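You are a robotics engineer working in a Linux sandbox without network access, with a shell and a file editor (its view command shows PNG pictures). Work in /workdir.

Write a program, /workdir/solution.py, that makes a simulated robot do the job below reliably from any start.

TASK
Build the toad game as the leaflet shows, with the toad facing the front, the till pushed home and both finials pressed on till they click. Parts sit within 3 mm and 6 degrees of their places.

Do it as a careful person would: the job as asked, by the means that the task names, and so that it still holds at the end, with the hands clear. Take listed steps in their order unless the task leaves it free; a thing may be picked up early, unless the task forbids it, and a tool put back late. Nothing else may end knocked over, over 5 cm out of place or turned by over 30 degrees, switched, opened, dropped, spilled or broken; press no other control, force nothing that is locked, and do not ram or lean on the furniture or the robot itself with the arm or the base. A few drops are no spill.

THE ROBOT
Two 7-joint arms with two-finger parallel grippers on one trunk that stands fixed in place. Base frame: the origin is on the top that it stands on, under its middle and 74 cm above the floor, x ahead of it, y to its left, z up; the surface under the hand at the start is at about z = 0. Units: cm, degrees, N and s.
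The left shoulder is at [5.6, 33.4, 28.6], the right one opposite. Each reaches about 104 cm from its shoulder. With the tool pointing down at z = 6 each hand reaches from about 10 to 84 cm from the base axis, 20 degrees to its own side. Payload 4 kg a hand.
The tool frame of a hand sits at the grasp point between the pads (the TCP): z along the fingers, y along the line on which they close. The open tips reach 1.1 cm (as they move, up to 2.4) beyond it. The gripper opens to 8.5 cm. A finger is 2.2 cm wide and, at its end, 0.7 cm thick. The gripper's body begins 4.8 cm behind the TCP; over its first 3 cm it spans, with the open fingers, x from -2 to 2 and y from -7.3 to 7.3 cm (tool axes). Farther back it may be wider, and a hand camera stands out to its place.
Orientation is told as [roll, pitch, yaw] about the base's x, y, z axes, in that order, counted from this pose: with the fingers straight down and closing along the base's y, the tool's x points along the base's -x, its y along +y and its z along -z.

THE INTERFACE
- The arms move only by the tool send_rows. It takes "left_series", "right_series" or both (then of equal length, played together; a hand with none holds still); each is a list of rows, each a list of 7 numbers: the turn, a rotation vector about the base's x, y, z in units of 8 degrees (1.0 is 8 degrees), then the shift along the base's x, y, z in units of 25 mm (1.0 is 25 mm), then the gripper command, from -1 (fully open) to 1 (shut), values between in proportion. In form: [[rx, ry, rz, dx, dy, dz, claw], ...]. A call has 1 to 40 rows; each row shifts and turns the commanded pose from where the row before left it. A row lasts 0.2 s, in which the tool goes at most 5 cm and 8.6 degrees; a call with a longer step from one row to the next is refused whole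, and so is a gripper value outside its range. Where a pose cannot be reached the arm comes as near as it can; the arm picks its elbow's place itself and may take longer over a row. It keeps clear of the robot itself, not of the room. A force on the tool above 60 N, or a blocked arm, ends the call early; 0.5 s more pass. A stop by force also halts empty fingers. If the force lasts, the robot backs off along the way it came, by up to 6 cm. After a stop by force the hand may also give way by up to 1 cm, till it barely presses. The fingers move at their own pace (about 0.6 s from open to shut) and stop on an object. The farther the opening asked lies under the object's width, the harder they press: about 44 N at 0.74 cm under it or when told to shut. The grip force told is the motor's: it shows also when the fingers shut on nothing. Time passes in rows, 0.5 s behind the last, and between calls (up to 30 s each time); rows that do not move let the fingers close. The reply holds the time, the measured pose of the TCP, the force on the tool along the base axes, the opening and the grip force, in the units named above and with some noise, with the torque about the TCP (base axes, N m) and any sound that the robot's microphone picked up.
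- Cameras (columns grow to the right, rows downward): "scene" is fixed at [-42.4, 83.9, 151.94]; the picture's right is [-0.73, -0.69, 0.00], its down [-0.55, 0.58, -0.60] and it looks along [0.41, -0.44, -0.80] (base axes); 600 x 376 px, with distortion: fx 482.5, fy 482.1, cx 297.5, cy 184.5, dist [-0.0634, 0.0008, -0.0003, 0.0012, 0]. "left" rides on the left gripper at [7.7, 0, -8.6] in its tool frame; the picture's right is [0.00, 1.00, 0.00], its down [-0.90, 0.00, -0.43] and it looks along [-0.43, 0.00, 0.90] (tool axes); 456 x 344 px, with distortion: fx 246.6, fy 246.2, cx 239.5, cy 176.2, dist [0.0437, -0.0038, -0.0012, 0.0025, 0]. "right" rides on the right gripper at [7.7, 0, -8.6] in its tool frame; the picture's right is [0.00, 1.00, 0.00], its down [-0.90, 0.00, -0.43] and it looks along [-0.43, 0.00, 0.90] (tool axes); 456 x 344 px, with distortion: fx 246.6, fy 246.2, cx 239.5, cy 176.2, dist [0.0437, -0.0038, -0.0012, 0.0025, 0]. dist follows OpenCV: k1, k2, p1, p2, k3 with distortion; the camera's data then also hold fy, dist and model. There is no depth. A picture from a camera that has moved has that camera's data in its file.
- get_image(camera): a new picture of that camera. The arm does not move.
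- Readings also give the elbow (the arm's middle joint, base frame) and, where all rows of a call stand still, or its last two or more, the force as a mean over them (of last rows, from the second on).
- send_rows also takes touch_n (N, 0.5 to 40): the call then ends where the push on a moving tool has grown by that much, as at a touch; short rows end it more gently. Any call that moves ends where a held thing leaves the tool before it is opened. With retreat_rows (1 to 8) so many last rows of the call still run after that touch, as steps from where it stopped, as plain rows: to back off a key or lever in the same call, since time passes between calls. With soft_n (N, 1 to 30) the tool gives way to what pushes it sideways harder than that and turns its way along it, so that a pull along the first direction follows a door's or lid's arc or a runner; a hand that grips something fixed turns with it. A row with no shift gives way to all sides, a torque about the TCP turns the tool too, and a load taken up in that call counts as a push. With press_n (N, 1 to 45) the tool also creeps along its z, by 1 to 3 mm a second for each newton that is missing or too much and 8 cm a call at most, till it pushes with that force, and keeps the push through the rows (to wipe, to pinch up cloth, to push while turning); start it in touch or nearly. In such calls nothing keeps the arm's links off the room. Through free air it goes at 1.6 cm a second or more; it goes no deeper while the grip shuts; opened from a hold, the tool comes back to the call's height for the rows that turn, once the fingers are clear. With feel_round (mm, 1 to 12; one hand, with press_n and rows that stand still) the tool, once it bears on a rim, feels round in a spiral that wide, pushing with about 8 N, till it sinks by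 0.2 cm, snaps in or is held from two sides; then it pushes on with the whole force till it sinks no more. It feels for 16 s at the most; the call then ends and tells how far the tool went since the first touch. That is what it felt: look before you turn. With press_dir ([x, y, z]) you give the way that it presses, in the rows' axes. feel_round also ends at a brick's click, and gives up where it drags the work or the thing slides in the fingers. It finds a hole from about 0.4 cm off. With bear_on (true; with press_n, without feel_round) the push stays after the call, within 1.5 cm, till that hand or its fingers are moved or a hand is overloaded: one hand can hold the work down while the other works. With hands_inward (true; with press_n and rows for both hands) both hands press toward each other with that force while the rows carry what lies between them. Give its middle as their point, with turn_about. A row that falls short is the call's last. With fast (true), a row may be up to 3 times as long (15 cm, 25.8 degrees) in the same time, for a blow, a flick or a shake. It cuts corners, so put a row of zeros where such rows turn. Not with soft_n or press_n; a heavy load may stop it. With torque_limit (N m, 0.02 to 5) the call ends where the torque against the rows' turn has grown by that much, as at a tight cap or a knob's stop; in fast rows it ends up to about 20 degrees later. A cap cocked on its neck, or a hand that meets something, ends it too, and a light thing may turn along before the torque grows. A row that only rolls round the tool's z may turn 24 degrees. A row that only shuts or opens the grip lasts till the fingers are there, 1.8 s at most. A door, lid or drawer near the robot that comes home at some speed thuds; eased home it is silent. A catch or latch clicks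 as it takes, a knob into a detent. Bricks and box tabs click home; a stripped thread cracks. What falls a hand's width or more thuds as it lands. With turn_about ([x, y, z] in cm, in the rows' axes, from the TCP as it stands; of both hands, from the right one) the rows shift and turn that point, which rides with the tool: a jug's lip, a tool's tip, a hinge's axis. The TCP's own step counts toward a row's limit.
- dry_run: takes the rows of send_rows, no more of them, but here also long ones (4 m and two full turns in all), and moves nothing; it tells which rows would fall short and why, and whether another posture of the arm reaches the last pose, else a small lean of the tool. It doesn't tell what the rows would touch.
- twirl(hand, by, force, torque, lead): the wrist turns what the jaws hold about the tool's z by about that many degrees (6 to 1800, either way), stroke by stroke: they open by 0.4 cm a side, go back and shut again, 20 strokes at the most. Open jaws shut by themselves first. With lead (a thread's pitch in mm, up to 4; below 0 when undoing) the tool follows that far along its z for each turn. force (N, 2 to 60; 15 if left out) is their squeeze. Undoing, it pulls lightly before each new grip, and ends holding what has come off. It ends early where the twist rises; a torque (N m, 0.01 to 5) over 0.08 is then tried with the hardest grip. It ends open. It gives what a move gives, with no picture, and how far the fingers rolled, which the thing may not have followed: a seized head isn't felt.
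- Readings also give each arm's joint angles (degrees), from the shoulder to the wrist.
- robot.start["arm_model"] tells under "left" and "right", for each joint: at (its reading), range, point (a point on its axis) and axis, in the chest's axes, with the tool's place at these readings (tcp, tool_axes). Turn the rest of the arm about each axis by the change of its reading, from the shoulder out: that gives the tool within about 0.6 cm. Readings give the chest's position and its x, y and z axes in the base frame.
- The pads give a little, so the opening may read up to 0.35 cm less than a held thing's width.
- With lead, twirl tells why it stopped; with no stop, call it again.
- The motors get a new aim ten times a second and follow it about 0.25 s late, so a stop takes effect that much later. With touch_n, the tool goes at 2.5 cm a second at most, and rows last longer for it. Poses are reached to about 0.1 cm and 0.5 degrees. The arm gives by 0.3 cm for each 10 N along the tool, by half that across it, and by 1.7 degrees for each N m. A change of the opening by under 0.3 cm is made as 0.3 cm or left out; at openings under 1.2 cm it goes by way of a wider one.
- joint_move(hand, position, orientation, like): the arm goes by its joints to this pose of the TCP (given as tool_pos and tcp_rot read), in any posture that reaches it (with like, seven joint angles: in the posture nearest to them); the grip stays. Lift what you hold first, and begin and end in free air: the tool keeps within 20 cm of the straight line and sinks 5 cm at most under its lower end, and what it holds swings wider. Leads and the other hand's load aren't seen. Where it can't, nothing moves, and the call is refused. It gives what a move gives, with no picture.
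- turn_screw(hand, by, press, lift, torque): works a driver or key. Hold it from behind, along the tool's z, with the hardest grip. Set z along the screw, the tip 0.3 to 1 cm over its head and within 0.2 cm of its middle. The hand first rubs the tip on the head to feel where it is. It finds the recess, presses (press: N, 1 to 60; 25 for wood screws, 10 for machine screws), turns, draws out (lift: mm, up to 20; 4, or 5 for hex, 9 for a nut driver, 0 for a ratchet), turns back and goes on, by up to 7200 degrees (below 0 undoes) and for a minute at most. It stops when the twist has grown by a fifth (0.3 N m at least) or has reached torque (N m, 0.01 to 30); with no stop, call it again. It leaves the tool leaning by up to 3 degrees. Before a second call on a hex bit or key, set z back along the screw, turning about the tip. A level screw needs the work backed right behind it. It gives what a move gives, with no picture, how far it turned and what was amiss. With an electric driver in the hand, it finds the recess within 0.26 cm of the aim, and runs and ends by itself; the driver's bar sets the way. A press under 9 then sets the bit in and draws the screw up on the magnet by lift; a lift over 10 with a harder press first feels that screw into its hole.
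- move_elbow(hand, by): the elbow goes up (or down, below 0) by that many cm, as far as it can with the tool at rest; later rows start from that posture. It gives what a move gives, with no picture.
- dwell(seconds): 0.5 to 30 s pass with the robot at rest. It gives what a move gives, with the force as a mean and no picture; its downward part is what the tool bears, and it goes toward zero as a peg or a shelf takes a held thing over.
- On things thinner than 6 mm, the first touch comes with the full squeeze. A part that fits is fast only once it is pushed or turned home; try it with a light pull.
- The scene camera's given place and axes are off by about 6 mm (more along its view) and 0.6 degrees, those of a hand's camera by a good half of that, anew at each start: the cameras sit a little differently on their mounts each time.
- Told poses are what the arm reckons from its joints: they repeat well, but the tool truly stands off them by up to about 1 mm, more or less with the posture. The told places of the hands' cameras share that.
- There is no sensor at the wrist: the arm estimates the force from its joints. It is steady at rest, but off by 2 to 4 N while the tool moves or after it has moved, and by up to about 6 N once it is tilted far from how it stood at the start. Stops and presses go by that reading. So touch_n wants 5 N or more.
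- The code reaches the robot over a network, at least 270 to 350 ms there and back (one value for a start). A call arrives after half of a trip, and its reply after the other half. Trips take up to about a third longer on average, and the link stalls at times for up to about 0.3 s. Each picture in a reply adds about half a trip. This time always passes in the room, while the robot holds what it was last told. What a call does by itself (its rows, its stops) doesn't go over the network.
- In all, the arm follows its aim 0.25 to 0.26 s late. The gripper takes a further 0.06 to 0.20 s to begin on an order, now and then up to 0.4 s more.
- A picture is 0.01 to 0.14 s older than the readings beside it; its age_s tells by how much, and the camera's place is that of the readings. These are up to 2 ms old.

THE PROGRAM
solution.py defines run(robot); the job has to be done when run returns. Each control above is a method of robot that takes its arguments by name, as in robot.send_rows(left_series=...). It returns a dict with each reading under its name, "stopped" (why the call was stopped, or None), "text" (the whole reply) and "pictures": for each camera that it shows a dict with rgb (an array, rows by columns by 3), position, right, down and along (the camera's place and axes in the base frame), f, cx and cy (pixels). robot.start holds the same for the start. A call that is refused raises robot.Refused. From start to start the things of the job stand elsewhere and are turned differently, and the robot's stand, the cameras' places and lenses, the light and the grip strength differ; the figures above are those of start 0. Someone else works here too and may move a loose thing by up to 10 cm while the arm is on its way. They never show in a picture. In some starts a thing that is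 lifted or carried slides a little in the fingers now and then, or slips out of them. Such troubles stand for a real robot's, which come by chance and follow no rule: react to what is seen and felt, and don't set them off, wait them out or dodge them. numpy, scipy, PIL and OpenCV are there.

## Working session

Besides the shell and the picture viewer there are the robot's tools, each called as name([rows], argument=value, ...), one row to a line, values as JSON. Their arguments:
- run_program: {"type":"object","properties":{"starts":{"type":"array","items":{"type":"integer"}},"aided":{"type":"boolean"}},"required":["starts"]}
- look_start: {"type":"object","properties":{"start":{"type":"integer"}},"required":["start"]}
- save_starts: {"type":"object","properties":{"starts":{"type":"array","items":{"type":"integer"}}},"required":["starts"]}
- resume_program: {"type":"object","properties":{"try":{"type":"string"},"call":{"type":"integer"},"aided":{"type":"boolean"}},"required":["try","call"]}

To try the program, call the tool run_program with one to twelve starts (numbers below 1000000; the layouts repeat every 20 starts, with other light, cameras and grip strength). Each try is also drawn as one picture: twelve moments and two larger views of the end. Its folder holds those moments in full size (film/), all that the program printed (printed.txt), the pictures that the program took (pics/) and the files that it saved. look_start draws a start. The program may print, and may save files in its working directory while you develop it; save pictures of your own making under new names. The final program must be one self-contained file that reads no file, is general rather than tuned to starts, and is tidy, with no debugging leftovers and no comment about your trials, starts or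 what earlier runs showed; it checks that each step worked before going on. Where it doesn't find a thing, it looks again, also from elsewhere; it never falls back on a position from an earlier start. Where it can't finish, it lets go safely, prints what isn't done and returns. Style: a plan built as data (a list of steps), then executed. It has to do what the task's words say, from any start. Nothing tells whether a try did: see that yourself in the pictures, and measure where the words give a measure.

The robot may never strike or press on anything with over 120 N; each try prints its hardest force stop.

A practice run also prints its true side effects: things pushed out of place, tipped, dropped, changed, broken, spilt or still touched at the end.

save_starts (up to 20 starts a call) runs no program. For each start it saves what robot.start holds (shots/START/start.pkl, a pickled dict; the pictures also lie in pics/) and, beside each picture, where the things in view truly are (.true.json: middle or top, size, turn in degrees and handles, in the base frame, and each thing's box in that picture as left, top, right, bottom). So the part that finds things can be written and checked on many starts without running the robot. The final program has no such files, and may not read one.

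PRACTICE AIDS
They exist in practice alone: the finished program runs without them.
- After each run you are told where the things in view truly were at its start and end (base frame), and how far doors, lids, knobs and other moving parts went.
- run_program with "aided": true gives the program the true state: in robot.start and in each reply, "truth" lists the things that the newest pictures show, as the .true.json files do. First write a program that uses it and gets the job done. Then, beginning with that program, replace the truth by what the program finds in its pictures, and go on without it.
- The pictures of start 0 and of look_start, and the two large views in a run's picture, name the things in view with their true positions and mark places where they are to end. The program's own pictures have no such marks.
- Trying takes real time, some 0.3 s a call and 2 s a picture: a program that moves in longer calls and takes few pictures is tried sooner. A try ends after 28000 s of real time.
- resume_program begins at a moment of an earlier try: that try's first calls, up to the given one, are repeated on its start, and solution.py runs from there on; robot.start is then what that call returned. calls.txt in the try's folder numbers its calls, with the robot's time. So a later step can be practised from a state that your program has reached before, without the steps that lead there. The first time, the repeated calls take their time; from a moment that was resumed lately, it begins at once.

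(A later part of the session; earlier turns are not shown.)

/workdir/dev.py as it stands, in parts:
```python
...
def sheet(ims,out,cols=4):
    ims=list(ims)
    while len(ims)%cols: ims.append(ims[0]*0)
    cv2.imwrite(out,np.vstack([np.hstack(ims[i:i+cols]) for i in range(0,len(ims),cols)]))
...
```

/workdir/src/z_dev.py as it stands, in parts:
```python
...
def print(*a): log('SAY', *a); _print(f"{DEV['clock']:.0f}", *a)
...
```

run_program(starts=[0,4,6,17], aided=true)

```text
start 0: the program ran to its end; ended at 235 s after 95 calls; force stops 0; side effects: none; picture: runs/013_start0/film.png
truly, at the start (base frame, cm): toad game cabinet middle [30.1, 14.0, 7.9], turned 175.0 degrees; back wall middle [34.0, 44.5, 5.0], turned 0.0 degrees; side wall middle [34.0, 39.0, 4.6], turned 0.0 degrees; side wall middle [34.0, 33.5, 4.6], turned 0.0 degrees; brass toad middle [35.9, -7.6, 3.5], turned 39.0 degrees; brass mill middle [42.5, -6.0, 1.9], turned -90.0 degrees; brass bridge middle [36.7, -13.2, 2.7], turned 0.0 degrees; brass bridge middle [36.7, -18.4, 2.7], turned 0.0 degrees; score till middle [26.4, -11.4, 2.3], turned 179.0 degrees; brass finial middle [43.0, -14.5, 2.4], turned -90.0 degrees; brass finial middle [43.0, -19.0, 2.4], turned -90.0 degrees; toad game leaflet middle [58.9, -12.5, 13.3], turned -88.0 degrees; brass parts board middle [34.5, -12.0, 1.0], turned -90.0 degrees; wall board rack middle [34.0, 39.0, 1.1], turned -90.0 degrees
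truly, at the end (base frame, cm): toad game cabinet middle [30.0, 13.1, 7.9], turned 175.0 degrees; back wall middle [34.0, 44.5, 5.0], turned 0.0 degrees; side wall middle [34.0, 39.0, 4.6], turned 0.0 degrees; side wall middle [34.0, 33.5, 4.6], turned 0.0 degrees; brass toad middle [35.9, -7.6, 3.5], turned 39.0 degrees; brass mill middle [42.5, -6.0, 1.9], turned -90.0 degrees; brass bridge middle [36.7, -13.2, 2.7], turned 0.0 degrees; brass bridge middle [36.7, -18.4, 2.7], turned 0.0 degrees; score till middle [30.6, 20.3, 2.9], turned 175.0 degrees; brass finial middle [43.0, -14.5, 2.4], turned -90.0 degrees; brass finial middle [43.0, -19.0, 2.4], turned -90.0 degrees; wall board rack middle [34.0, 39.0, 1.1], turned -90.0 degrees
104 till: the cabinet had to be moved
190 till: the cabinet isn't where it was
228 till: the part wasn't in sight
228 till: the part wasn't in sight
228 till: the part wasn't in sight
228 till: the part wasn't in sight
228 till: the part wasn't in sight
228 till: the part wasn't in sight
228 Not done: []

start 4: the program ran to its end; ended at 375 s after 151 calls; force stops 0; side effects: none; picture: runs/013_start4/film.png
truly, at the start (base frame, cm): toad game cabinet middle [29.3, 4.8, 7.9], turned 173.0 degrees; back wall middle [34.0, 34.5, 5.0], turned 0.0 degrees; side wall middle [34.0, 29.0, 4.6], turned 0.0 degrees; side wall middle [34.0, 23.5, 4.6], turned 0.0 degrees; brass toad middle [36.9, -15.6, 3.5], turned -89.0 degrees; brass mill middle [43.3, -15.4, 1.9], turned -89.0 degrees; brass bridge middle [37.7, -22.8, 2.7], turned 1.0 degrees; brass bridge middle [37.8, -28.0, 2.7], turned 1.0 degrees; score till middle [29.0, -21.8, 2.3], turned -89.0 degrees; brass finial middle [44.0, -23.9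, 2.4], turned -89.0 degrees; brass finial middle [44.1, -28.4, 2.4], turned -89.0 degrees; brass parts board middle [35.5, -21.6, 1.0], turned -89.0 degrees; toad game leaflet middle [59.6, -22.7, 13.3], turned -91.0 degrees; wall board rack middle [34.0, 29.0, 1.1], turned -90.0 degrees
truly, at the end (base frame, cm): toad game cabinet middle [29.1, 3.2, 7.9], turned 173.0 degrees; back wall middle [34.0, 34.5, 5.0], turned 0.0 degrees; side wall middle [34.0, 29.0, 4.6], turned 0.0 degrees; side wall middle [34.0, 23.5, 4.6], turned 0.0 degrees; brass toad middle [36.9, -15.6, 3.5], turned -89.0 degrees; brass mill middle [43.3, -15.4, 1.9], turned -89.0 degrees; brass bridge middle [37.7, -22.8, 2.7], turned 1.0 degrees; brass bridge middle [37.8, -28.0, 2.7], turned 1.0 degrees; score till middle [29.9, 10.4, 2.9], turned 173.0 degrees; brass finial middle [44.0, -23.9, 2.4], turned -89.0 degrees; brass finial middle [44.1, -28.4, 2.4], turned -89.0 degrees; wall board rack middle [34.0, 29.0, 1.1], turned -90.0 degrees
124 till: the cabinet had to be moved
150 till: the cabinet had to be moved
199 till: the till has shifted in the fingers
211 till: the right hand didn't get where it was sent
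219 till: the till has shifted in the fingers
230 till: the right hand didn't get where it was sent
232 till: the till slipped out of the fingers
360 till: the cabinet isn't where it was
370 till: the part wasn't in sight
370 Not done: []

start 6: the program ran to its end; ended at 123 s after 29 calls; force stops 0; side effects: none; picture: runs/013_start6/film.png
truly, at the start (base frame, cm): toad game cabinet middle [32.1, 9.0, 7.9], turned 178.0 degrees; back wall middle [34.0, 34.5, 5.0], turned 0.0 degrees; side wall middle [34.0, 29.0, 4.6], turned 0.0 degrees; side wall middle [34.0, 23.5, 4.6], turned 0.0 degrees; brass toad middle [37.7, -16.8, 3.5], turned -95.0 degrees; brass mill middle [44.1, -17.4, 1.9], turned -95.0 degrees; brass bridge middle [37.7, -24.0, 2.7], turned -5.0 degrees; brass bridge middle [36.9, -27.0, 2.7], turned -175.0 degrees; score till middle [29.1, -22.0, 2.3], turned -95.0 degrees; brass finial middle [43.8, -25.9, 2.4], turned -95.0 degrees; brass finial middle [43.4, -30.4, 2.4], turned -95.0 degrees; toad game leaflet middle [61.3, -24.8, 13.3], turned -91.0 degrees; brass parts board middle [35.6, -22.6, 1.0], turned -95.0 degrees; wall board rack middle [34.0, 29.0, 1.1], turned -90.0 degrees
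truly, at the end (base frame, cm): toad game cabinet middle [32.1, 9.0, 7.9], turned 178.0 degrees; back wall middle [34.0, 34.5, 5.0], turned 0.0 degrees; side wall middle [34.0, 29.0, 4.6], turned 0.0 degrees; side wall middle [34.0, 23.5, 4.6], turned 0.0 degrees; brass toad middle [37.7, -16.8, 3.5], turned -95.0 degrees; brass mill middle [44.1, -17.4, 1.9], turned -95.0 degrees; brass bridge middle [37.7, -24.0, 2.7], turned -5.0 degrees; brass bridge middle [36.9, -27.0, 2.7], turned -175.0 degrees; score till middle [29.1, -22.0, 2.3], turned -95.0 degrees; brass finial middle [43.8, -25.9, 2.4], turned -95.0 degrees; brass finial middle [43.4, -30.4, 2.4], turned -95.0 degrees; wall board rack middle [34.0, 29.0, 1.1], turned -90.0 degrees; brass parts board middle [35.6, -22.6, 1.0], turned -95.0 degrees
82 till: there is no room at the seat
82 till: there is no room at the seat
82 till: there is no room at the seat
82 till: there is no room at the seat
82 till: there is no room at the seat
82 till: there is no room at the seat
82 till: there is no room at the seat
82 till: there is no room at the seat
82 Not done: ['till']

start 17: the program ran to its end; ended at 215 s after 84 calls; force stops 0; side effects: none; picture: runs/013_start17/film.png
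truly, at the start (base frame, cm): toad game cabinet middle [30.8, -1.7, 7.9], turned -95.0 degrees; back wall middle [34.0, 29.5, 5.0], turned 0.0 degrees; side wall middle [34.0, 24.0, 4.6], turned 0.0 degrees; side wall middle [34.0, 18.5, 4.6], turned 0.0 degrees; brass toad middle [36.1, -21.0, 3.5], turned -90.0 degrees; brass mill middle [42.5, -21.0, 1.9], turned -90.0 degrees; brass bridge middle [38.2, -27.3, 2.7], turned -6.0 degrees; brass bridge middle [36.7, -33.4, 2.7], turned 0.0 degrees; score till middle [28.0, -27.0, 2.3], turned -90.0 degrees; brass finial middle [43.0, -29.5, 2.4], turned -90.0 degrees; brass finial middle [43.0, -34.0, 2.4], turned -90.0 degrees; brass parts board middle [34.5, -27.0, 1.0], turned -90.0 degrees; toad game leaflet middle [58.8, -36.6, 13.3], turned -91.0 degrees; wall board rack middle [34.0, 24.0, 1.1], turned -90.0 degrees
truly, at the end (base frame, cm): toad game cabinet middle [30.8, -1.7, 7.9], turned -96.0 degrees; back wall middle [34.0, 29.5, 5.0], turned 0.0 degrees; side wall middle [34.0, 24.0, 4.6], turned 0.0 degrees; side wall middle [34.0, 18.5, 4.6], turned 0.0 degrees; brass toad middle [36.1, -21.0, 3.5], turned -90.0 degrees; brass mill middle [42.5, -21.0, 1.9], turned -90.0 degrees; brass bridge middle [38.2, -27.3, 2.7], turned -6.0 degrees; brass bridge middle [36.7, -33.4, 2.7], turned 0.0 degrees; score till middle [23.5, -0.9, 2.9], turned -96.0 degrees; brass finial middle [43.0, -29.5, 2.4], turned -90.0 degrees; brass finial middle [43.0, -34.0, 2.4], turned -90.0 degrees; toad game leaflet middle [58.8, -36.6, 13.3], turned -91.0 degrees; brass parts board middle [34.5, -27.0, 1.0], turned -90.0 degrees; wall board rack middle [34.0, 24.0, 1.1], turned -90.0 degrees
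118 till: the till slipped out of the fingers
201 till: the cabinet isn't where it was
210 till: the part wasn't in sight
210 till: the part wasn't in sight
210 till: the part wasn't in sight
210 till: the part wasn't in sight
210 till: the part wasn't in sight
210 till: the part wasn't in sight
210 Not done: []
```

```bash
cd /workdir && ls runs | tail -8 && sed -n '/fetch\|slide_in/,$p' runs/013_start0/log.txt | tail -75 | cut -c1-190
```

```text
011_start1
012_start0
012_start1
012_start4
013_start0
013_start17
013_start4
013_start6
136#48 l set_fingers<pick_up 1 [26.22 -7.59 12.13] e [0.01 0.03 -0.01] 0.1 F [-1 1 2] g 3.15 
138#49 l close_in<pick_up 4 [26.50 -7.40 6.72] e [0.05 -0.03 0.04] 0.3 F [-0 0 2] g 3.15 
140#50 l feel<pick_up 6 [26.55 -7.50 4.15] e [0.00 0.07 -0.05] 0.3 F [1 2 3] g 3.15 
142#51 l set_fingers<pick_up 1 [26.54 -7.49 4.17] e [0.01 0.02 -0.05] 0.2 F [1 2 4] g 1.6 
143#52 l pick_up<fetch 4 [26.59 -7.43 6.60] e [-0.04 -0.05 0.05] 0.3 F [0 0 -1] g 1.6 
145#53 l pick_up<fetch 4 [26.56 -7.42 11.67] e [0.01 -0.03 -0.05] 0.3 F [-0 1 -1] g 1.6 
145#54 LOOK 15 l pick_up<fetch true-est [0.04 0.09 -0.01] tilt 0/0.2 yaw 179.0/179.0
145#54    held till moved [-0.06 0.01 0.09] [0.1 0.3 -0.1] sup 0.62 true-est [0.08 0.02 -0.14] tilt 0/0.2 yaw 179.0/179.0 (1.4s)
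152#55 l transit<slide_in 16 [31.60 30.38 22.01] e [-0.03 -0.03 -0.01] 0.5 F [-0 -1 0] g 1.6 q [-48 2 -55 123 2 56 87] 
153#56 l transit<slide_in 1 [31.56 30.29 19.12] e [0.01 0.06 0.06] 0.3 F [-0 -0 2] g 1.6 q [-48 7 -58 127 8 49 80] 
153#57 LOOK 16 l sight<slide_in true-est [0.05 0.10 -0.16] tilt 0/0.3 yaw 175.0/174.8
153#57    measure cabinet track_cabinet<sight [0.10 0.16 -0.02] sup 0.89
153#57    held till moved [0.01 0.01 0.01] [0.0 0.1 -0.1] sup 0.74 true-est [0.02 0.06 -0.17] tilt 0/0.3 yaw 175.0/174.9 (1.4s)
156#58 l slide_in<deliver 4 [31.69 30.57 7.17] e [0.00 -0.06 0.03] 0.4 F [0 1 2] g 1.6 
156#59 LOOK 17 l slide_in<deliver true-est [0.14 0.11 -0.15] tilt 1/0.4 yaw 175.0/174.9
156#59    held till moved [-0.03 -0.01 0.01] [0.0 -0.2 -0.1] sup 0.75 true-est [0.08 0.10 -0.18] tilt 1/0.4 yaw 175.0/175.0 (1.4s)
161#60 l feel<enter 9 [31.42 30.82 5.14] e [0.02 0.02 0.05] 0.4 F [1 1 2] g 1.6 
163#61 l feel<enter 4 [31.35 30.01 5.24] e [0.02 0.04 -0.05] 0.4 F [1 2 0] g 1.6 
164#62 l enter<slide_in 4 [30.95 30.11 5.22] e [-0.05 -0.02 -0.03] 0.6 F [3 -0 -1] g 1.6 
166#63 l feel<enter 3 [31.44 29.71 5.18] e [0.03 -0.00 0.01] 0.5 F [2 1 -0] g 1.6 
168#64 l feel<enter 5 [31.50 28.60 5.15] e [-0.02 -0.05 0.04] 0.3 F [-0 2 -1] g 1.6 
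168#65 LOOK 18 l sight<enter true-est [0.09 0.13 -0.15] tilt 0/0.1 yaw 175.0/175.0
168#65    measure cabinet track_cabinet<sight [0.00 0.02 0.14] sup 0.91
168#65    held till moved [-0.01 0.00 -0.01] [-0.0 0.2 0.0] sup 0.71 true-est [0.08 0.09 -0.16] tilt 0/0.1 yaw 175.0/175.0 (1.6s)
168#65    short_by 4.45 4.44 4.45 
173#66 l feel<slide_in 10 [31.13 24.93 5.10] e [0.03 0.04 -0.00] 0.0 F [0 2 -1] g 1.6 
173#67 LOOK 19 l sight<slide_in true-est [0.13 0.05 -0.10] tilt 0/0.0 yaw 175.0/174.9
173#67    measure cabinet track_cabinet<sight [-0.02 0.02 -0.05] sup 0.70
173#67    held till moved [-0.14 0.19 0.16] [0.0 -0.1 -0.0] sup 0.60 true-est [0.24 -0.16 -0.27] tilt 0/0.1 yaw 175.0/174.9 (1.0s)
173#67    short_by 0.89 0.88 0.89 
173#67    short_by 0.89 0.88 0.89 
176#68 l set_fingers<release 1 [31.14 24.94 5.11] e [0.00 0.01 -0.01] 0.1 F [0 2 0] g 3.19 
177#69 l push_home<deliver 4 [31.38 28.40 5.13] e [0.04 -0.05 -0.03] 0.2 F [1 -0 0] g 3.19 
179#70 l set_fingers<push_home 1 [31.44 28.30 5.10] e [-0.04 0.07 0.02] 0.1 F [1 0 1] g 0.0 
180#71 l push_home<deliver 1 [31.41 28.36 4.66] e [0.01 -0.01 0.06] 0.1 F [1 0 2] g 0.0 
183#72 l push_home<deliver 12 [31.26 25.78 4.75] e [-0.09 -0.32 -0.03] 0.5 F [2 9 2] g 0.0 
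184#73 l push_home<deliver 2 [31.37 27.02 4.73] e [0.02 0.25 0.02] 0.4 F [1 -0 1] g 0.0 
186#74 l push_home<deliver 1 [31.38 27.28 4.72] e [0.01 -0.01 0.03] 0.4 F [1 -0 1] g 0.0 
187#75 l push_home<deliver 4 [31.37 27.22 18.00] e [0.02 0.06 0.00] 0.5 F [0 0 0] g 0.0 
189#76 l set_fingers<push_home 1 [31.39 27.21 17.97] e [-0.01 0.04 0.03] 0.4 F [0 0 0] g 8.48 
190#77 l push_home<deliver 3 [32.02 34.30 17.95] e [-0.01 -0.10 0.04] 0.1 F [-1 -1 2] g 8.48 
190#78 LOOK 20 l push_home<deliver 
190#78    measure cabinet track_cabinet<push_home [0.00 0.00 0.00] sup 0.00
190#78 SAY till: the cabinet isn't where it was
197#79 l transit<view 25 [30.04 12.92 37.99] e [0.02 0.19 0.01] 0.2 F [-0 2 0] g 8.48 q [-68 -22 -76 92 -22 93 -98] 
197#80 LOOK 21 l view<find_cabinet 
201#81 l transit<view 13 [29.99 13.07 37.99] e [0.07 0.04 0.01] 0.4 F [0 0 1] g 8.48 q [-69 -5 -100 92 -5 88 -30] 
201#82 LOOK 22 l view<find_cabinet 
201#82    find_furnishing cabinet False 
205#83 l transit<view 13 [31.90 5.02 38.00] e [0.10 -0.02 0.00] 0.4 F [0 1 1] g 8.48 q [-81 -32 -85 82 -33 100 -100] 
205#84 LOOK 23 l view<find_cabinet 
210#85 l transit<view 13 [31.91 5.02 38.03] e [0.09 -0.02 -0.03] 0.2 F [1 2 1] g 8.48 q [-86 -19 -110 81 -18 92 -25] 
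210#86 LOOK 24 l view<find_cabinet 
210#86    find_furnishing cabinet False (1.0s)
215#87 l transit<view 13 [31.95 -11.92 37.95] e [0.05 -0.08 0.05] 0.1 F [0 2 1] g 8.48 q [-93 -44 -99 52 -47 110 -120] 
215#88 LOOK 25 l view<find_cabinet 
219#89 l transit<view 13 [31.97 -12.00 38.06] e [0.03 0.00 -0.06] 0.4 F [-1 0 1] g 8.48 q [-97 -39 -116 52 -36 106 -36] 
219#90 LOOK 26 l view<find_cabinet 
219#90    find_furnishing cabinet False (1.6s)
224#91 l transit<view 13 [31.93 24.02 38.00] e [0.07 -0.02 0.00] 0.2 F [1 -1 0] g 8.48 q [-75 -21 -63 97 -19 93 -78] 
224#92 LOOK 27 l view<find_cabinet 
228#93 l transit<view 13 [31.96 24.03 38.02] e [0.04 -0.03 -0.02] 0.1 F [-0 -0 1] g 8.48 q [-45 -8 -54 97 -6 88 -8] 
228#94 LOOK 28 l view<find_cabinet 
228#94    find_furnishing cabinet [30.2 13.1 7.9] (2.0s)
228#94    measure cabinet refine<find_cabinet [-0.09 0.01 -0.13] sup 0.90
228#94 SAY till: the part wasn't in sight
228#94 SAY till: the part wasn't in sight
228#94 SAY till: the part wasn't in sight
228#94 SAY till: the part wasn't in sight
228#94 SAY till: the part wasn't in sight
228#94 SAY till: the part wasn't in sight
228#94    install ======== till False (17.6s)
228#94 SAY Not done: []
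235#95 l transit<park 7 [33.00 49.89 35.96] e [0.00 0.11 0.04] 0.1 F [-0 0 2] g 8.48 q [-56 2 -25 95 1 83 31] 
235#95 END
```

View /workdir/runs/013_start0/film.png

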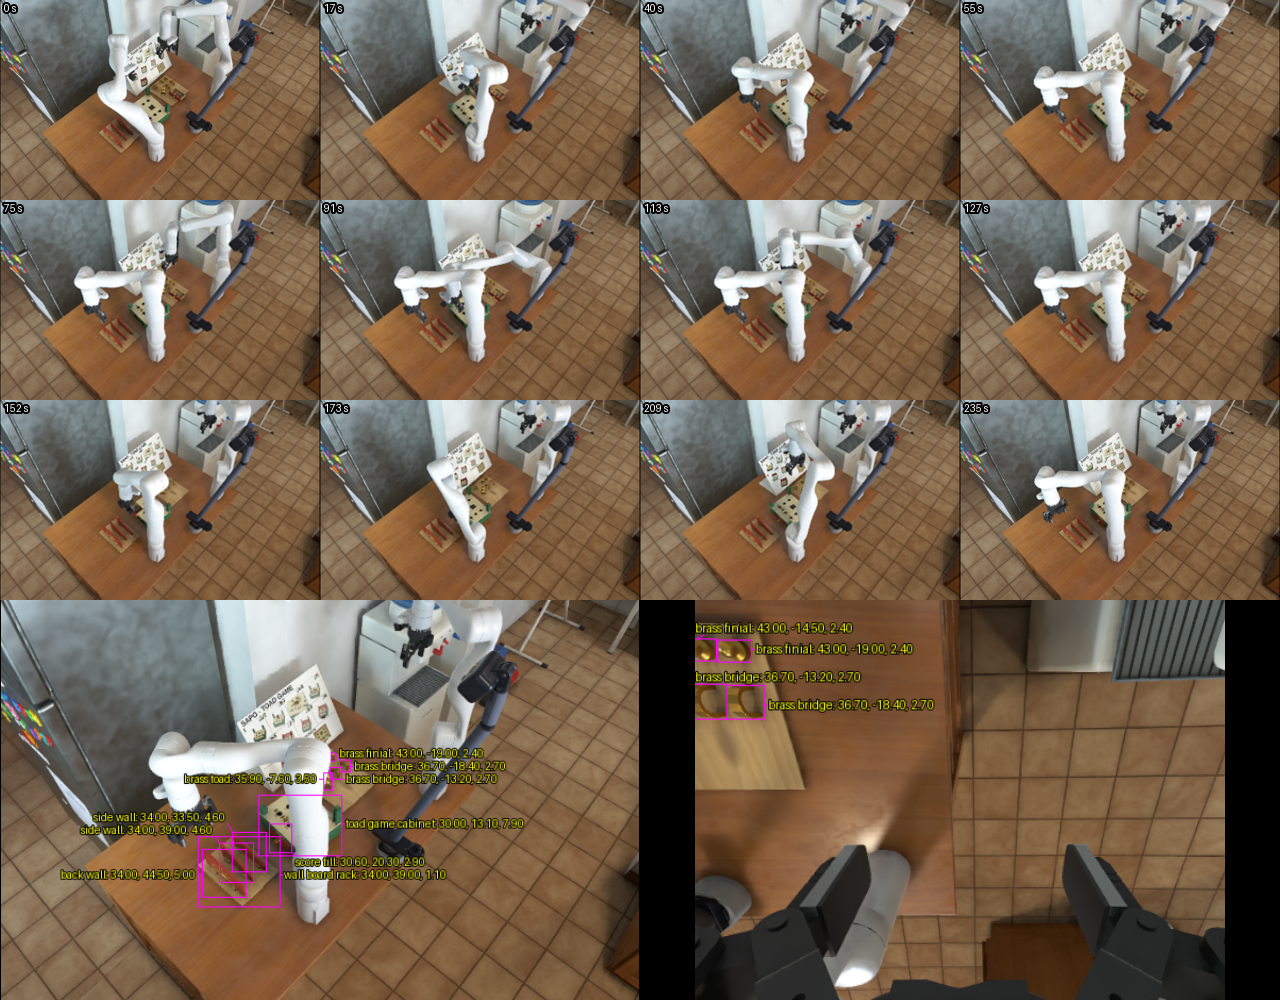

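```bash
cd /workdir && awk -F'#' '$1>=150 && $1<=300' runs/013_start4/log.txt | cut -c1-200 | head -90; echo ------; awk -F'#' '$1>=90 && $1<=135' runs/013_start17/log.txt | cut -c1-200
```

```text
150#51 r make_room<fetch 3 [30.37 14.00 16.02] e [0.01 0.02 -0.03] 0.3 F [-1 1 0] g 8.5 
150#51 SAY till: the cabinet had to be moved
152#52 r transit<view 9 [29.10 3.90 38.10] e [0.03 0.07 -0.10] 0.7 F [1 0 1] g 8.5 q [46 17 -17 73 5 90 28] 
152#53 LOOK 15 r view<find_cabinet 
156#54 r transit<view 13 [29.09 4.12 37.90] e [0.04 -0.15 0.10] 0.5 F [1 -0 0] g 8.5 q [56 17 -3 73 0 90 -58] 
156#55 LOOK 16 r view<find_cabinet 
156#55    find_furnishing cabinet [29.1 3.0 7.9] 
156#55    measure cabinet refine<find_cabinet [0.03 0.08 0.28] sup 1.00
161#56 r transit<pick_up 9 [25.07 -21.82 11.98] e [0.07 -0.05 0.10] 0.6 F [-0 2 4] g 8.5 q [32 13 9 136 -9 39 -15] 
161#57 LOOK 17 r pick_up<fetch 
161#57    measure till refine<confirm [0.08 0.04 0.51] sup 0.49
163#58 r set_fingers<pick_up 1 [25.10 -21.77 12.02] e [0.00 -0.08 0.01] 0.5 F [-0 2 4] g 3.16 
165#59 r close_in<pick_up 4 [25.25 -21.83 6.93] e [-0.02 -0.03 -0.04] 0.5 F [-2 2 3] g 3.16 
167#60 r feel<pick_up 6 [25.25 -21.83 4.12] e [-0.02 -0.03 -0.04] 0.5 F [-0 1 3] g 3.16 
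168#61 r set_fingers<pick_up 1 [25.25 -21.82 4.15] e [-0.01 -0.03 -0.05] 0.5 F [-0 2 4] g 1.6 
170#62 r pick_up<fetch 4 [25.28 -21.78 6.59] e [-0.04 -0.05 0.03] 0.5 F [1 0 0] g 1.6 
171#63 r pick_up<fetch 4 [25.22 -21.86 11.62] e [0.04 0.05 -0.01] 0.5 F [2 2 1] g 1.6 
171#64 LOOK 18 r pick_up<fetch true-est [-0.04 0.06 -0.06] tilt 0/0.5 yaw -89.0/-88.3
171#64    held till moved [-0.01 0.03 0.08] [-0.1 1.3 0.2] sup 0.62 true-est [-0.04 0.06 -0.20] tilt 0/0.6 yaw -89.0/-88.5 (1.3s)
178#65 r transit<slide_in 19 [31.12 20.35 23.97] e [-0.01 -0.03 0.03] 0.5 F [-0 0 1] g 1.6 q [70 34 12 72 -12 65 -152] 
180#66 r transit<slide_in 2 [31.13 20.29 19.28] e [-0.02 0.03 -0.07] 0.6 F [2 -1 1] g 1.6 q [69 37 11 77 -12 58 -151] 
180#67 LOOK 19 r sight<slide_in true-est [-0.05 0.01 -0.16] tilt 1/0.6 yaw 173.0/173.5
180#67    measure cabinet track_cabinet<sight [-0.03 -0.02 -0.02] sup 0.98
180#67    held till moved [0.02 0.03 -0.04] [0.0 -0.7 0.1] sup 0.77 true-est [-0.08 -0.01 -0.17] tilt 1/1.3 yaw 173.0/173.5 (1.3s)
183#68 r slide_in<deliver 4 [31.14 20.34 7.08] e [-0.03 0.00 0.05] 0.6 F [2 1 1] g 1.6 
183#69 LOOK 20 r slide_in<deliver true-est [-0.04 -0.10 -0.07] tilt 1/0.5 yaw 173.0/173.5
183#69    held till moved [0.00 -0.00 0.00] [0.0 0.1 -0.0] sup 0.64 true-est [-0.09 -0.04 -0.12] tilt 1/0.4 yaw 173.0/173.6 (1.4s)
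188#70 r feel<enter 9 [30.90 20.65 5.10] e [-0.02 0.05 0.04] 0.5 F [0 1 1] g 1.6 
189#71 r feel<enter 4 [30.79 19.98 5.19] e [-0.00 -0.08 -0.05] 0.5 F [-1 1 1] g 1.6 
191#72 r enter<slide_in 4 [30.36 19.95 5.04] e [-0.04 0.01 0.10] 0.5 F [2 2 1] g 1.6 
192#73 r feel<enter 3 [30.85 19.57 5.11] e [0.02 -0.01 0.03] 0.7 F [1 -1 1] g 1.6 
194#74 r feel<enter 5 [30.89 18.44 5.21] e [-0.04 -0.04 -0.07] 0.3 F [1 1 1] g 1.6 
194#75 LOOK 21 r sight<enter true-est [-0.07 -0.07 -0.10] tilt 0/0.3 yaw 173.0/173.3
194#75    measure cabinet track_cabinet<sight [-0.00 -0.01 0.05] sup 0.92
194#75    held till moved [-0.01 -0.02 0.01] [0.0 0.8 -0.0] sup 0.79 true-est [-0.05 -0.06 -0.17] tilt 0/1.1 yaw 173.0/173.3 (1.3s)
194#75    short_by 4.45 4.42 4.48 
199#76 r feel<slide_in 10 [30.49 14.81 5.13] e [-0.06 -0.03 -0.03] 0.4 F [1 0 1] g 1.6 
199#77 LOOK 22 r sight<slide_in true-est [-0.05 -0.06 -0.04] tilt 1/0.4 yaw 173.0/173.3
199#77    measure cabinet track_cabinet<sight [0.05 -0.01 0.17] sup 0.50
199#77    held till moved [0.00 0.00 0.00] [-0.0 -0.0 -0.0] sup 0.00 true-est [-0.05 -0.06 -0.04] tilt 1/0.4 yaw 173.0/173.3 (1.0s)
199#77    short_by 0.82 0.80 0.85 
199#77 SAY till: the till has shifted in the fingers
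209#78 r transit<set_down 33 [50.97 4.42 23.98] e [-0.00 -0.09 0.02] 0.4 F [-1 3 1] g 1.6 q [35 48 -23 49 23 93 38] 
211#79 r transit<set_down 5 [51.05 4.99 9.29] e [-0.08 -0.66 -1.69] 1.3 F [-6 3 27] g 1.6 q [33 55 -23 63 26 72 33] 
211#79 SAY till: the right hand didn't get where it was sent
218#80 r transit<slide_in 32 [30.88 19.70 22.24] e [0.20 0.59 1.76] 1.0 F [0 2 1] g 1.6 q [70 34 12 77 -12 61 -152] 
219#81 r transit<slide_in 1 [31.14 20.28 19.32] e [-0.06 0.01 -0.12] 0.4 F [1 -0 -0] g 1.6 q [70 37 12 77 -13 58 -150] 
219#82 LOOK 23 r sight<slide_in true-est [-2.47 -0.05 3.78] tilt 85/0.2 yaw 174.0/173.8
219#82    measure cabinet track_cabinet<sight [0.03 0.05 -0.22] sup 1.00
219#82    held till moved [0.00 0.00 0.00] [-0.0 -0.0 -0.0] sup 0.14 true-est [-2.47 -0.05 3.78] tilt 85/0.2 yaw 174.0/173.8 (1.3s)
219#82 SAY till: the till has shifted in the fingers
228#83 r transit<set_down 29 [50.91 4.44 23.94] e [0.06 -0.11 0.06] 0.1 F [-2 0 1] g 1.6 q [35 48 -22 48 22 93 38] 
230#84 r transit<set_down 5 [51.02 4.88 9.29] e [-0.05 -0.55 -1.69] 0.9 F [-6 0 26] g 1.6 q [34 55 -21 63 24 72 34] 
230#84 SAY till: the right hand didn't get where it was sent
232#85 r transit<slide_in 32 [50.94 4.43 22.28] e [-19.77 15.91 1.72] 172.8 F [-2 1 2] g 0.0 q [34 49 -23 51 23 90 38]  stopped in row 6 (right hand): the held thing left the tool; the commanded pose 
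232#85 SAY till: the till slipped out of the fingers
236#86 r transit<view 13 [50.88 8.08 25.05] e [0.06 0.02 -0.05] 0.3 F [0 0 -0] g 8.5 q [40 45 -6 50 5 86 -45] 
236#87 LOOK 24 r view<explore 
242#88 r transit<view 21 [50.90 8.09 25.04] e [0.04 0.01 -0.04] 0.1 F [0 -1 1] g 8.5 q [29 49 -37 49 27 89 94] 
242#89 LOOK 25 r view<explore 
242#89    find_parts back wall[34.1 34.5 5.0]/0 side wall[34.1 23.4 4.6]/0 side wall[34.1 28.9 4.6]/0 toad[36.9 -15.6 3.5]/0 mill[43.2 -15.5 1.9]/0 bridge[37.8 -28.0 2.7]/0 bridge[37.6 -22.8 2.7]/0 fi
242#89    measure till refine<explore [0.21 -0.05 -0.87] sup 0.72
247#90 r transit<pick_up 10 [50.05 2.49 11.81] e [-0.01 0.02 -0.00] 0.3 F [0 2 2] g 8.5 q [28 47 -21 75 17 62 31] 
247#91 LOOK 26 r pick_up<fetch 
247#91    measure till refine<confirm [-0.01 0.02 0.18] sup 0.87
249#92 r set_fingers<pick_up 1 [50.04 2.48 11.82] e [0.01 0.02 -0.01] 0.1 F [1 2 2] g 5.3 
251#93 r close_in<pick_up 5 [50.01 2.55 5.59] e [0.02 -0.02 0.07] 0.3 F [-0 -1 4] g 5.3 
253#94 r feel<pick_up 4 [50.04 2.56 3.88] e [-0.01 -0.03 -0.07] 0.2 F [0 -0 3] g 5.3 
255#95 r set_fingers<pick_up 1 [50.04 2.55 3.88] e [-0.01 -0.01 -0.04] 0.2 F [0 0 3] g 3.51 
256#96 r pick_up<fetch 4 [50.04 2.52 6.39] e [-0.00 0.03 -0.03] 0.2 F [1 2 0] g 3.51 
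258#97 r pick_up<fetch 4 [50.02 2.56 11.32] e [0.02 -0.03 0.06] 0.2 F [2 1 1] g 3.51 
258#98 LOOK 27 r pick_up<fetch true-est [-0.06 -0.04 -0.26] tilt 2/0.1 yaw -7.0/-7.5
258#98    held till moved [0.03 0.02 -0.05] [-0.1 -0.4 0.1] sup 0.69 true-est [0.01 -0.02 -0.18] tilt 2/0.6 yaw -7.0/-7.6 (1.0s)
267#99 r transit<set_down 26 [50.95 6.57 14.00] e [0.07 0.15 0.00] 0.1 F [1 0 2] g 3.51 q [51 48 21 66 -17 69 -120] 
268#100 r transit<set_down 2 [51.01 6.67 7.91] e [0.01 0.05 0.03] 0.2 F [1 1 1] g 3.51 q [51 52 20 70 -18 61 -119] 
272#101 r feel<set_down 12 [51.02 6.72 3.74] e [-0.00 -0.00 -0.60] 0.4 F [0 1 1] g 3.47 TOUCH
273#102 r feel<set_down 2 [51.00 6.73 3.70] e [0.02 -0.01 -0.56] 0.4 F [0 0 -0] g 3.47 TOUCH
275#103 r set_fingers<release 1 [50.97 6.67 3.67] e [0.03 0.06 0.03] 0.5 F [1 1 1] g 5.26 
276#104 r set_down<deliver 5 [51.02 6.67 10.67] e [-0.04 0.03 0.02] 0.5 F [-0 1 1] g 5.26 
280#105 r transit<view 13 [51.03 7.98 24.97] e [-0.04 0.04 0.03] 0.6 F [1 2 1] g 8.46 q [43 45 2 50 -1 85 -42] 
280#106 LOOK 28 r view<explore 
286#107 r transit<view 21 [50.99 8.01 24.98] e [-0.00 0.01 0.02] 0.3 F [-0 1 1] g 8.46 q [31 47 -30 50 21 87 97] 
286#108 LOOK 29 r view<explore 
286#108    find_parts back wall[34.1 34.5 5.0]/0 side wall[34.1 23.4 4.6]/0 side wall[34.1 28.9 4.6]/0 toad[36.9 -15.6 3.5]/0 mill[43.2 -15.5 1.9]/0 bridge[37.8 -28.0 2.7]/0 bridge[37.6 -22.8 2.7]/0 f
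286#108    measure till refine<explore [-0.06 -0.03 -0.03] sup 0.79
298#110 r transit<park 45 [32.96 -50.11 35.90] e [0.04 0.11 0.10] 0.5 F [2 1 0] g 8.46 q [-3 1 31 96 -1 83 -146] 
------
102#27 r transit<pick_up 21 [29.69 -26.96 12.55] e [0.14 -0.04 -0.01] 0.1 F [1 -2 1] g 8.51 q [4 20 -8 125 -0 50 -12] 
102#28 LOOK 11 r pick_up<fetch 
102#28    measure till refine<confirm [0.06 0.05 0.38] sup 0.64
104#29 r set_fingers<pick_up 1 [29.78 -26.96 12.63] e [-0.02 -0.02 -0.08] 0.5 F [1 -1 1] g 5.32 
106#30 r close_in<pick_up 4 [29.92 -26.93 6.68] e [-0.03 -0.00 -0.00] 0.4 F [0 -1 0] g 5.32 
107#31 r feel<pick_up 5 [29.88 -26.88 4.53] e [0.01 -0.05 0.01] 0.4 F [0 -1 2] g 5.32 
109#32 r set_fingers<pick_up 1 [29.90 -26.87 4.56] e [-0.01 -0.04 -0.02] 0.3 F [1 -1 3] g 3.48 
111#33 r pick_up<fetch 4 [29.92 -26.91 7.01] e [-0.03 0.02 0.04] 0.3 F [-1 -1 -2] g 3.48 
113#34 r pick_up<fetch 4 [29.83 -26.89 12.06] e [0.08 -0.01 -0.03] 0.3 F [1 -1 -2] g 3.48 
113#35 LOOK 12 r pick_up<fetch true-est [-0.15 -0.00 0.04] tilt 0/0.2 yaw -90.0/-89.7
113#35    held till moved [0.03 -0.02 0.17] [0.1 1.9 -0.1] sup 0.53 true-est [-0.17 0.08 -0.14] tilt 0/1.8 yaw -90.0/-89.7 (1.3s)
118#36 r transit<set_down 7 [36.33 -49.39 11.98] e [-0.03 0.05 0.02] 0.4 F [-0 0 1] g 0.0 q [-26 31 9 106 -9 60 -6]  stopped in row 7 (right hand): the held thing left the tool; the commanded pose is 
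118#36 SAY till: the till slipped out of the fingers
120#37 r transit<view 7 [34.97 -48.04 25.01] e [0.05 -0.00 -0.01] 0.1 F [-2 0 -1] g 8.47 q [-27 6 0 111 -0 63 28] 
120#38 LOOK 13 r view<explore 
126#39 r transit<view 21 [34.99 -48.03 25.00] e [0.03 -0.01 0.00] 0.2 F [-0 0 1] g 8.47 q [-38 7 -11 111 1 63 176] 
127#40 r transit<view 3 [34.99 -48.02 34.03] e [0.01 -0.02 -0.03] 0.1 F [-1 -2 -0] g 8.47 q [-59 4 -34 97 2 80 175] 
130#41 JOINT_MOVE right [35 -48 34] [-78 14 -60 109 14 64 162]
132#42 r transit<view 3 [34.98 -47.94 24.94] e [0.04 -0.10 0.06] 0.1 F [-2 -1 2] g 8.47 q [-82 16 -67 110 17 65 158] 
132#43 LOOK 14 r view<explore 
132#43    find_parts back wall[33.9 29.4 5.0]/0 side wall[34.0 23.9 4.6]/0 side wall[34.1 18.4 4.6]/0 toad[36.3 -21.0 3.5]/0 mill[42.6 -21.0 1.9]/0 bridge[36.8 -33.4 2.7]/0 finial[43.0 -34.0 2.4]/0 fi
132#43    measure till refine<explore [0.00 0.16 -0.27] sup 0.66
```

```bash
cd /workdir && grep -n "slipped\|thud" runs/*/log.txt runs/*/printed.txt | cut -c1-220; ls runs/013_start4 | head -50; cat runs/013_start4/printed.txt | tail; head -5 runs/013_start4/calls.txt
```

```text
runs/011_start0/log.txt:222:298#153 l transit<slide_down 29 [35.82 38.44 23.95] e [-10.57 -32.22 0.05] 155.2 F [0 1 0] g 0.0 q [-40 6 -32 115 4 60 36]  heard: thud stopped in row 9 (left hand): the held thing left the to
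runs/011_start0/log.txt:223:298#153 SAY back wall: the back wall slipped out of the fingers
runs/012_start0/log.txt:506:677#360 l transit<slide_in 16 [28.70 9.57 21.93] e [3.06 21.75 0.07] 2.5 F [1 -1 1] g 0.0 q [36 9 -11 114 1 56 46]  heard: thud stopped in row 10 (left hand): the held thing left the tool; the
runs/012_start0/log.txt:507:677#360 SAY till: the till slipped out of the fingers
runs/012_start0/log.txt:592:817#425 l transit<view 13 [32.08 -12.09 38.01] e [-0.08 0.09 -0.01] 67.5 F [0 0 1] g 0.0 q [58 30 -3 53 2 97 -129]  heard: thud stopped in row 4 (left hand): the held thing left the tool; the 
runs/012_start0/log.txt:593:817#425 SAY till: the till slipped out of the fingers
runs/012_start1/log.txt:268:357#186 l transit<slide_down 18 [33.72 24.31 23.95] e [-6.42 -12.15 0.05] 69.5 F [0 -0 -0] g 0.0 q [7 2 -11 118 1 60 -42]  heard: thud stopped in row 9 (left hand): the held thing left the too
runs/012_start1/log.txt:269:357#186 SAY left side wall: the side wall slipped out of the fingers
runs/013_start17/log.txt:62:118#36 SAY till: the till slipped out of the fingers
runs/013_start4/log.txt:134:232#85 SAY till: the till slipped out of the fingers
runs/007_start1/printed.txt:289:toad: the toad slipped out of the fingers
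runs/007_start1/printed.txt:1441:1956#864 l transit<view 13  [31.97 -7.17 37.95] e [0.03 -4.83 0.05] 25.8 F [1 -1 2] g 0.0 q [57 23 0 64 0 93 -121]  heard: thud, thud stopped in row 10 (left hand): the held thing left th
runs/007_start1/printed.txt:1442:left finial: the side wall slipped out of the fingers
runs/007_start3/printed.txt:57:toad: the toad slipped out of the fingers
runs/011_start0/printed.txt:1:298 back wall: the back wall slipped out of the fingers
runs/012_start0/printed.txt:1:677 till: the till slipped out of the fingers
runs/012_start0/printed.txt:5:817 till: the till slipped out of the fingers
runs/012_start1/printed.txt:1:357 left side wall: the side wall slipped out of the fingers
runs/013_start17/printed.txt:1:118 till: the till slipped out of the fingers
runs/013_start4/printed.txt:7:232 till: the till slipped out of the fingers
calls.txt
film
film.png
log.txt
pics
printed.txt
solution.py
state150.pkl
v001.pkl
v002.pkl
v003.pkl
v004.pkl
v005.pkl
v006.pkl
v007.pkl
v008.pkl
v009.pkl
v010.pkl
v011.pkl
v012.pkl
v013.pkl
v014.pkl
v015.pkl
v016.pkl
v017.pkl
v018.pkl
v019.pkl
v020.pkl
v021.pkl
v022.pkl
v023.pkl
v024.pkl
v025.pkl
v026.pkl
v027.pkl
v028.pkl
v029.pkl
v030.pkl
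v031.pkl
v032.pkl
v033.pkl
v034.pkl
v035.pkl
v036.pkl
v037.pkl
v038.pkl
124 till: the cabinet had to be moved
150 till: the cabinet had to be moved
199 till: the till has shifted in the fingers
211 till: the right hand didn't get where it was sent
219 till: the till has shifted in the fingers
230 till: the right hand didn't get where it was sent
232 till: the till slipped out of the fingers
360 till: the cabinet isn't where it was
370 till: the part wasn't in sight
370 Not done: []
1 6.3 s joint_move
2 7.4 s send_rows
3 7.8 s get_image
4 10.6 s send_rows
5 10.9 s get_image
```

```bash
cd /workdir && for r in 012_start0 012_start1 012_start4 013_start0 013_start4 013_start6 013_start17; do echo $r; ls -l --time-style=full-iso runs/$r/{solution.py,v001.pkl,log.txt,film.png} | awk '{print $7,$9}'; tail -1 runs/$r/log.txt; done; nproc; df -h /workdir | tail -1; du -sh runs
```

```text
012_start0
00:00:00.000000000 runs/012_start0/film.png
13:12:39.110286826 runs/012_start0/log.txt
12:33:00.211782136 runs/012_start0/solution.py
12:33:07.123525657 runs/012_start0/v001.pkl
934#474 END
012_start1
00:00:00.000000000 runs/012_start1/film.png
12:49:50.051038048 runs/012_start1/log.txt
12:33:00.061812775 runs/012_start1/solution.py
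12:33:07.875228377 runs/012_start1/v001.pkl
437#230 END
012_start4
00:00:00.000000000 runs/012_start4/film.png
13:23:50.038256695 runs/012_start4/log.txt
12:33:00.548978682 runs/012_start4/solution.py
12:33:18.008681072 runs/012_start4/v001.pkl
1101#588 END
013_start0
00:00:00.000000000 runs/013_start0/film.png
13:50:31.694184767 runs/013_start0/log.txt
13:42:16.384359913 runs/013_start0/solution.py
13:42:22.204367483 runs/013_start0/v001.pkl
235#95 END
013_start4
00:00:00.000000000 runs/013_start4/film.png
13:55:48.130170556 runs/013_start4/log.txt
13:42:17.110104434 runs/013_start4/solution.py
13:42:29.573960108 runs/013_start4/v001.pkl
374#151 END
013_start6
00:00:00.000000000 runs/013_start6/film.png
13:46:37.574195281 runs/013_start6/log.txt
13:42:16.222670251 runs/013_start6/solution.py
13:42:22.154469126 runs/013_start6/v001.pkl
123#29 END
013_start17
00:00:00.000000000 runs/013_start17/film.png
13:49:45.150261574 runs/013_start17/log.txt
13:42:16.308640375 runs/013_start17/solution.py
13:42:21.741182855 runs/013_start17/v001.pkl
215#84 END
2
/dev/vda        252G  2.5G   79G   3% /
989M	runs
```

```bash
cd /workdir && cat t7.py t5.py; cat shots/0/pics/000_scene.true.json | head -c 1500; python - <<'E'
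from dev import *
ims=[cv2.resize(cv2.imread(f'shots/{s}/pics/000_scene.png'),None,fx=.66,fy=.66,interpolation=cv2.INTER_AREA) for s in (0,1,2,3,5,8,11,14,17)]
print([i.shape for i in ims])
sheet(ims,'tmp/a.png',3)
E
```

```text
from dev import *
run=sys.argv[1]; ns=eval(sys.argv[2])
sheet([full(PV(run,n),None if len(sys.argv)<4 else []) for n in ns],'tmp/a.png',2)
from dev import *
for s in eval(sys.argv[1]):
    sc=true_scene(s); r=Fake(s); arms=[Arm(r,'left'),Arm(r,'right')]; arms[0].parked=True; out=[]; t0=time.time()
    for step in PLAN:
        for k in range(4):
            Ps=[Planner(sc,arms,p,step,sc.cabinet) for p in sc.loose if p.kind is step.kind]
            if not Ps[0].can_seat():
                for d in np.arange(1,4.6,.5):
                    P=Planner(sc,arms,Ps[0].part,step,sc.cabinet@shift(0,d,0))
                    if clearance([Body(CABINET,P.cabinet)],P.around,1)>.3 and P.can_seat(): break
                else: out.append('NOROOM'); break
                sc.furnishing['cabinet'].pose=P.cabinet; out.append(f'SHIFT {d}'); continue
            for n in 1,2,3:
                if c:=cheapest(P.carry(P.part.pose,n) for P in Ps): break
            if not c: out.append(f'{step.name}:NONE'); break
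            P=[P for P in Ps if P.part is c.part][0]
            h=P.onward(c.arm,c.grip,n); lean=lambda h:slope(-(h.pose@c.grip.tool)[:3,2])
            if c.cost>3.2 or not h.seated or step.name=='till': out.append(f"{step.name.split()[-1][:3]}:{c.arm.side[0]}{c.cost:.1f}"+(f'/{lean(c.source):.0f}>{lean(h):.0f}' if lean(c.source)+lean(h)>1 else '')+(f' o{c.source.opening-c.grip.width:.1f}' if c.source.opening-c.grip.width<1.5 else '')+(f' p{h.opening-c.grip.width:.1f}' if h.opening-c.grip.width<1.5 else '')+('' if h.seated else f' @{h.pose[:2,3].round()}'))
            for a in arms: a.parked=a is not c.arm
            if h.seated: sc.loose.remove(c.part); sc.fitted[step.name]=Fitted(step.kind,step.seat,sc.furnishing['cabinet']); break
            up=slope(h.pose[:3,2])<30
            c.part.pose=shift(*h.pose[:2,3],0) if up and step.kind.name=='finial' else h.pose
    print(s,f'{time.time()-t0:.0f}s',' | '.join(out),flush=True)
{"time_s": 0.0, "things": [{"name": "toad game cabinet", "centre": [30.1, 14.0, 7.9], "size": [22.0, 18.0, 15.8], "yaw": 175.0, "tilt": 0, "foot_top_z": [0.0, 15.8], "box": [251, 162, 319, 232]}, {"name": "back wall", "centre": [34.0, 44.5, 5.0], "size": [18.8, 0.8, 8.3], "yaw": 0.0, "tilt": 0, "foot_top_z": [0.8, 9.1], "box": [189, 234, 230, 279]}, {"name": "side wall", "centre": [34.0, 39.0, 4.6], "size": [14.8, 0.8, 7.6], "yaw": 0.0, "tilt": 0, "foot_top_z": [0.8, 8.4], "box": [205, 228, 237, 265]}, {"name": "side wall", "centre": [34.0, 33.5, 4.6], "size": [14.8, 0.8, 7.6], "yaw": 0.0, "tilt": 0, "foot_top_z": [0.8, 8.4], "box": [217, 218, 249, 255]}, {"name": "brass toad", "centre": [35.9, -7.6, 3.5], "size": [3.6, 4.3, 5.4], "yaw": 39.0, "tilt": 0, "foot_top_z": [0.8, 6.2], "box": [302, 162, 311, 178]}, {"name": "brass mill", "centre": [42.5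, -6.0, 1.9], "size": [5.4, 2.9, 2.9], "yaw": -90.0, "tilt": 45, "foot_top_z": [-0.2, 3.9], "box": [286, 161, 297, 170]}, {"name": "brass bridge", "centre": [36.7, -13.2, 2.7], "size": [4.2, 1.4, 3.8], "yaw": 0.0, "tilt": 0, "foot_top_z": [0.8, 4.6], "box": [309, 157, 320, 168]}, {"name": "brass bridge", "centre": [36.7, -18.4, 2.7], "size": [4.2, 1.4, 3.8], "yaw": 0.0, "tilt": 0, "foot_top_z": [0.8, 4.6], "box": [318, 150, 328, 161]}, {"name": "score till", "centre": [26.4, -11.4, 2.3], "size": [11.2, 8.6, 3.0], "yaw": 179.0, "tilt": 0, "foot_top_z": [0.8, 3.8], "box": [316, 165, 348, 191]}, {"name": "brass finial", "centre": [43.0,[(248, 396, 3), (248, 396, 3), (248, 396, 3), (248, 396, 3), (248, 396, 3), (248, 396, 3), (248, 396, 3), (248, 396, 3), (248, 396, 3)]
```

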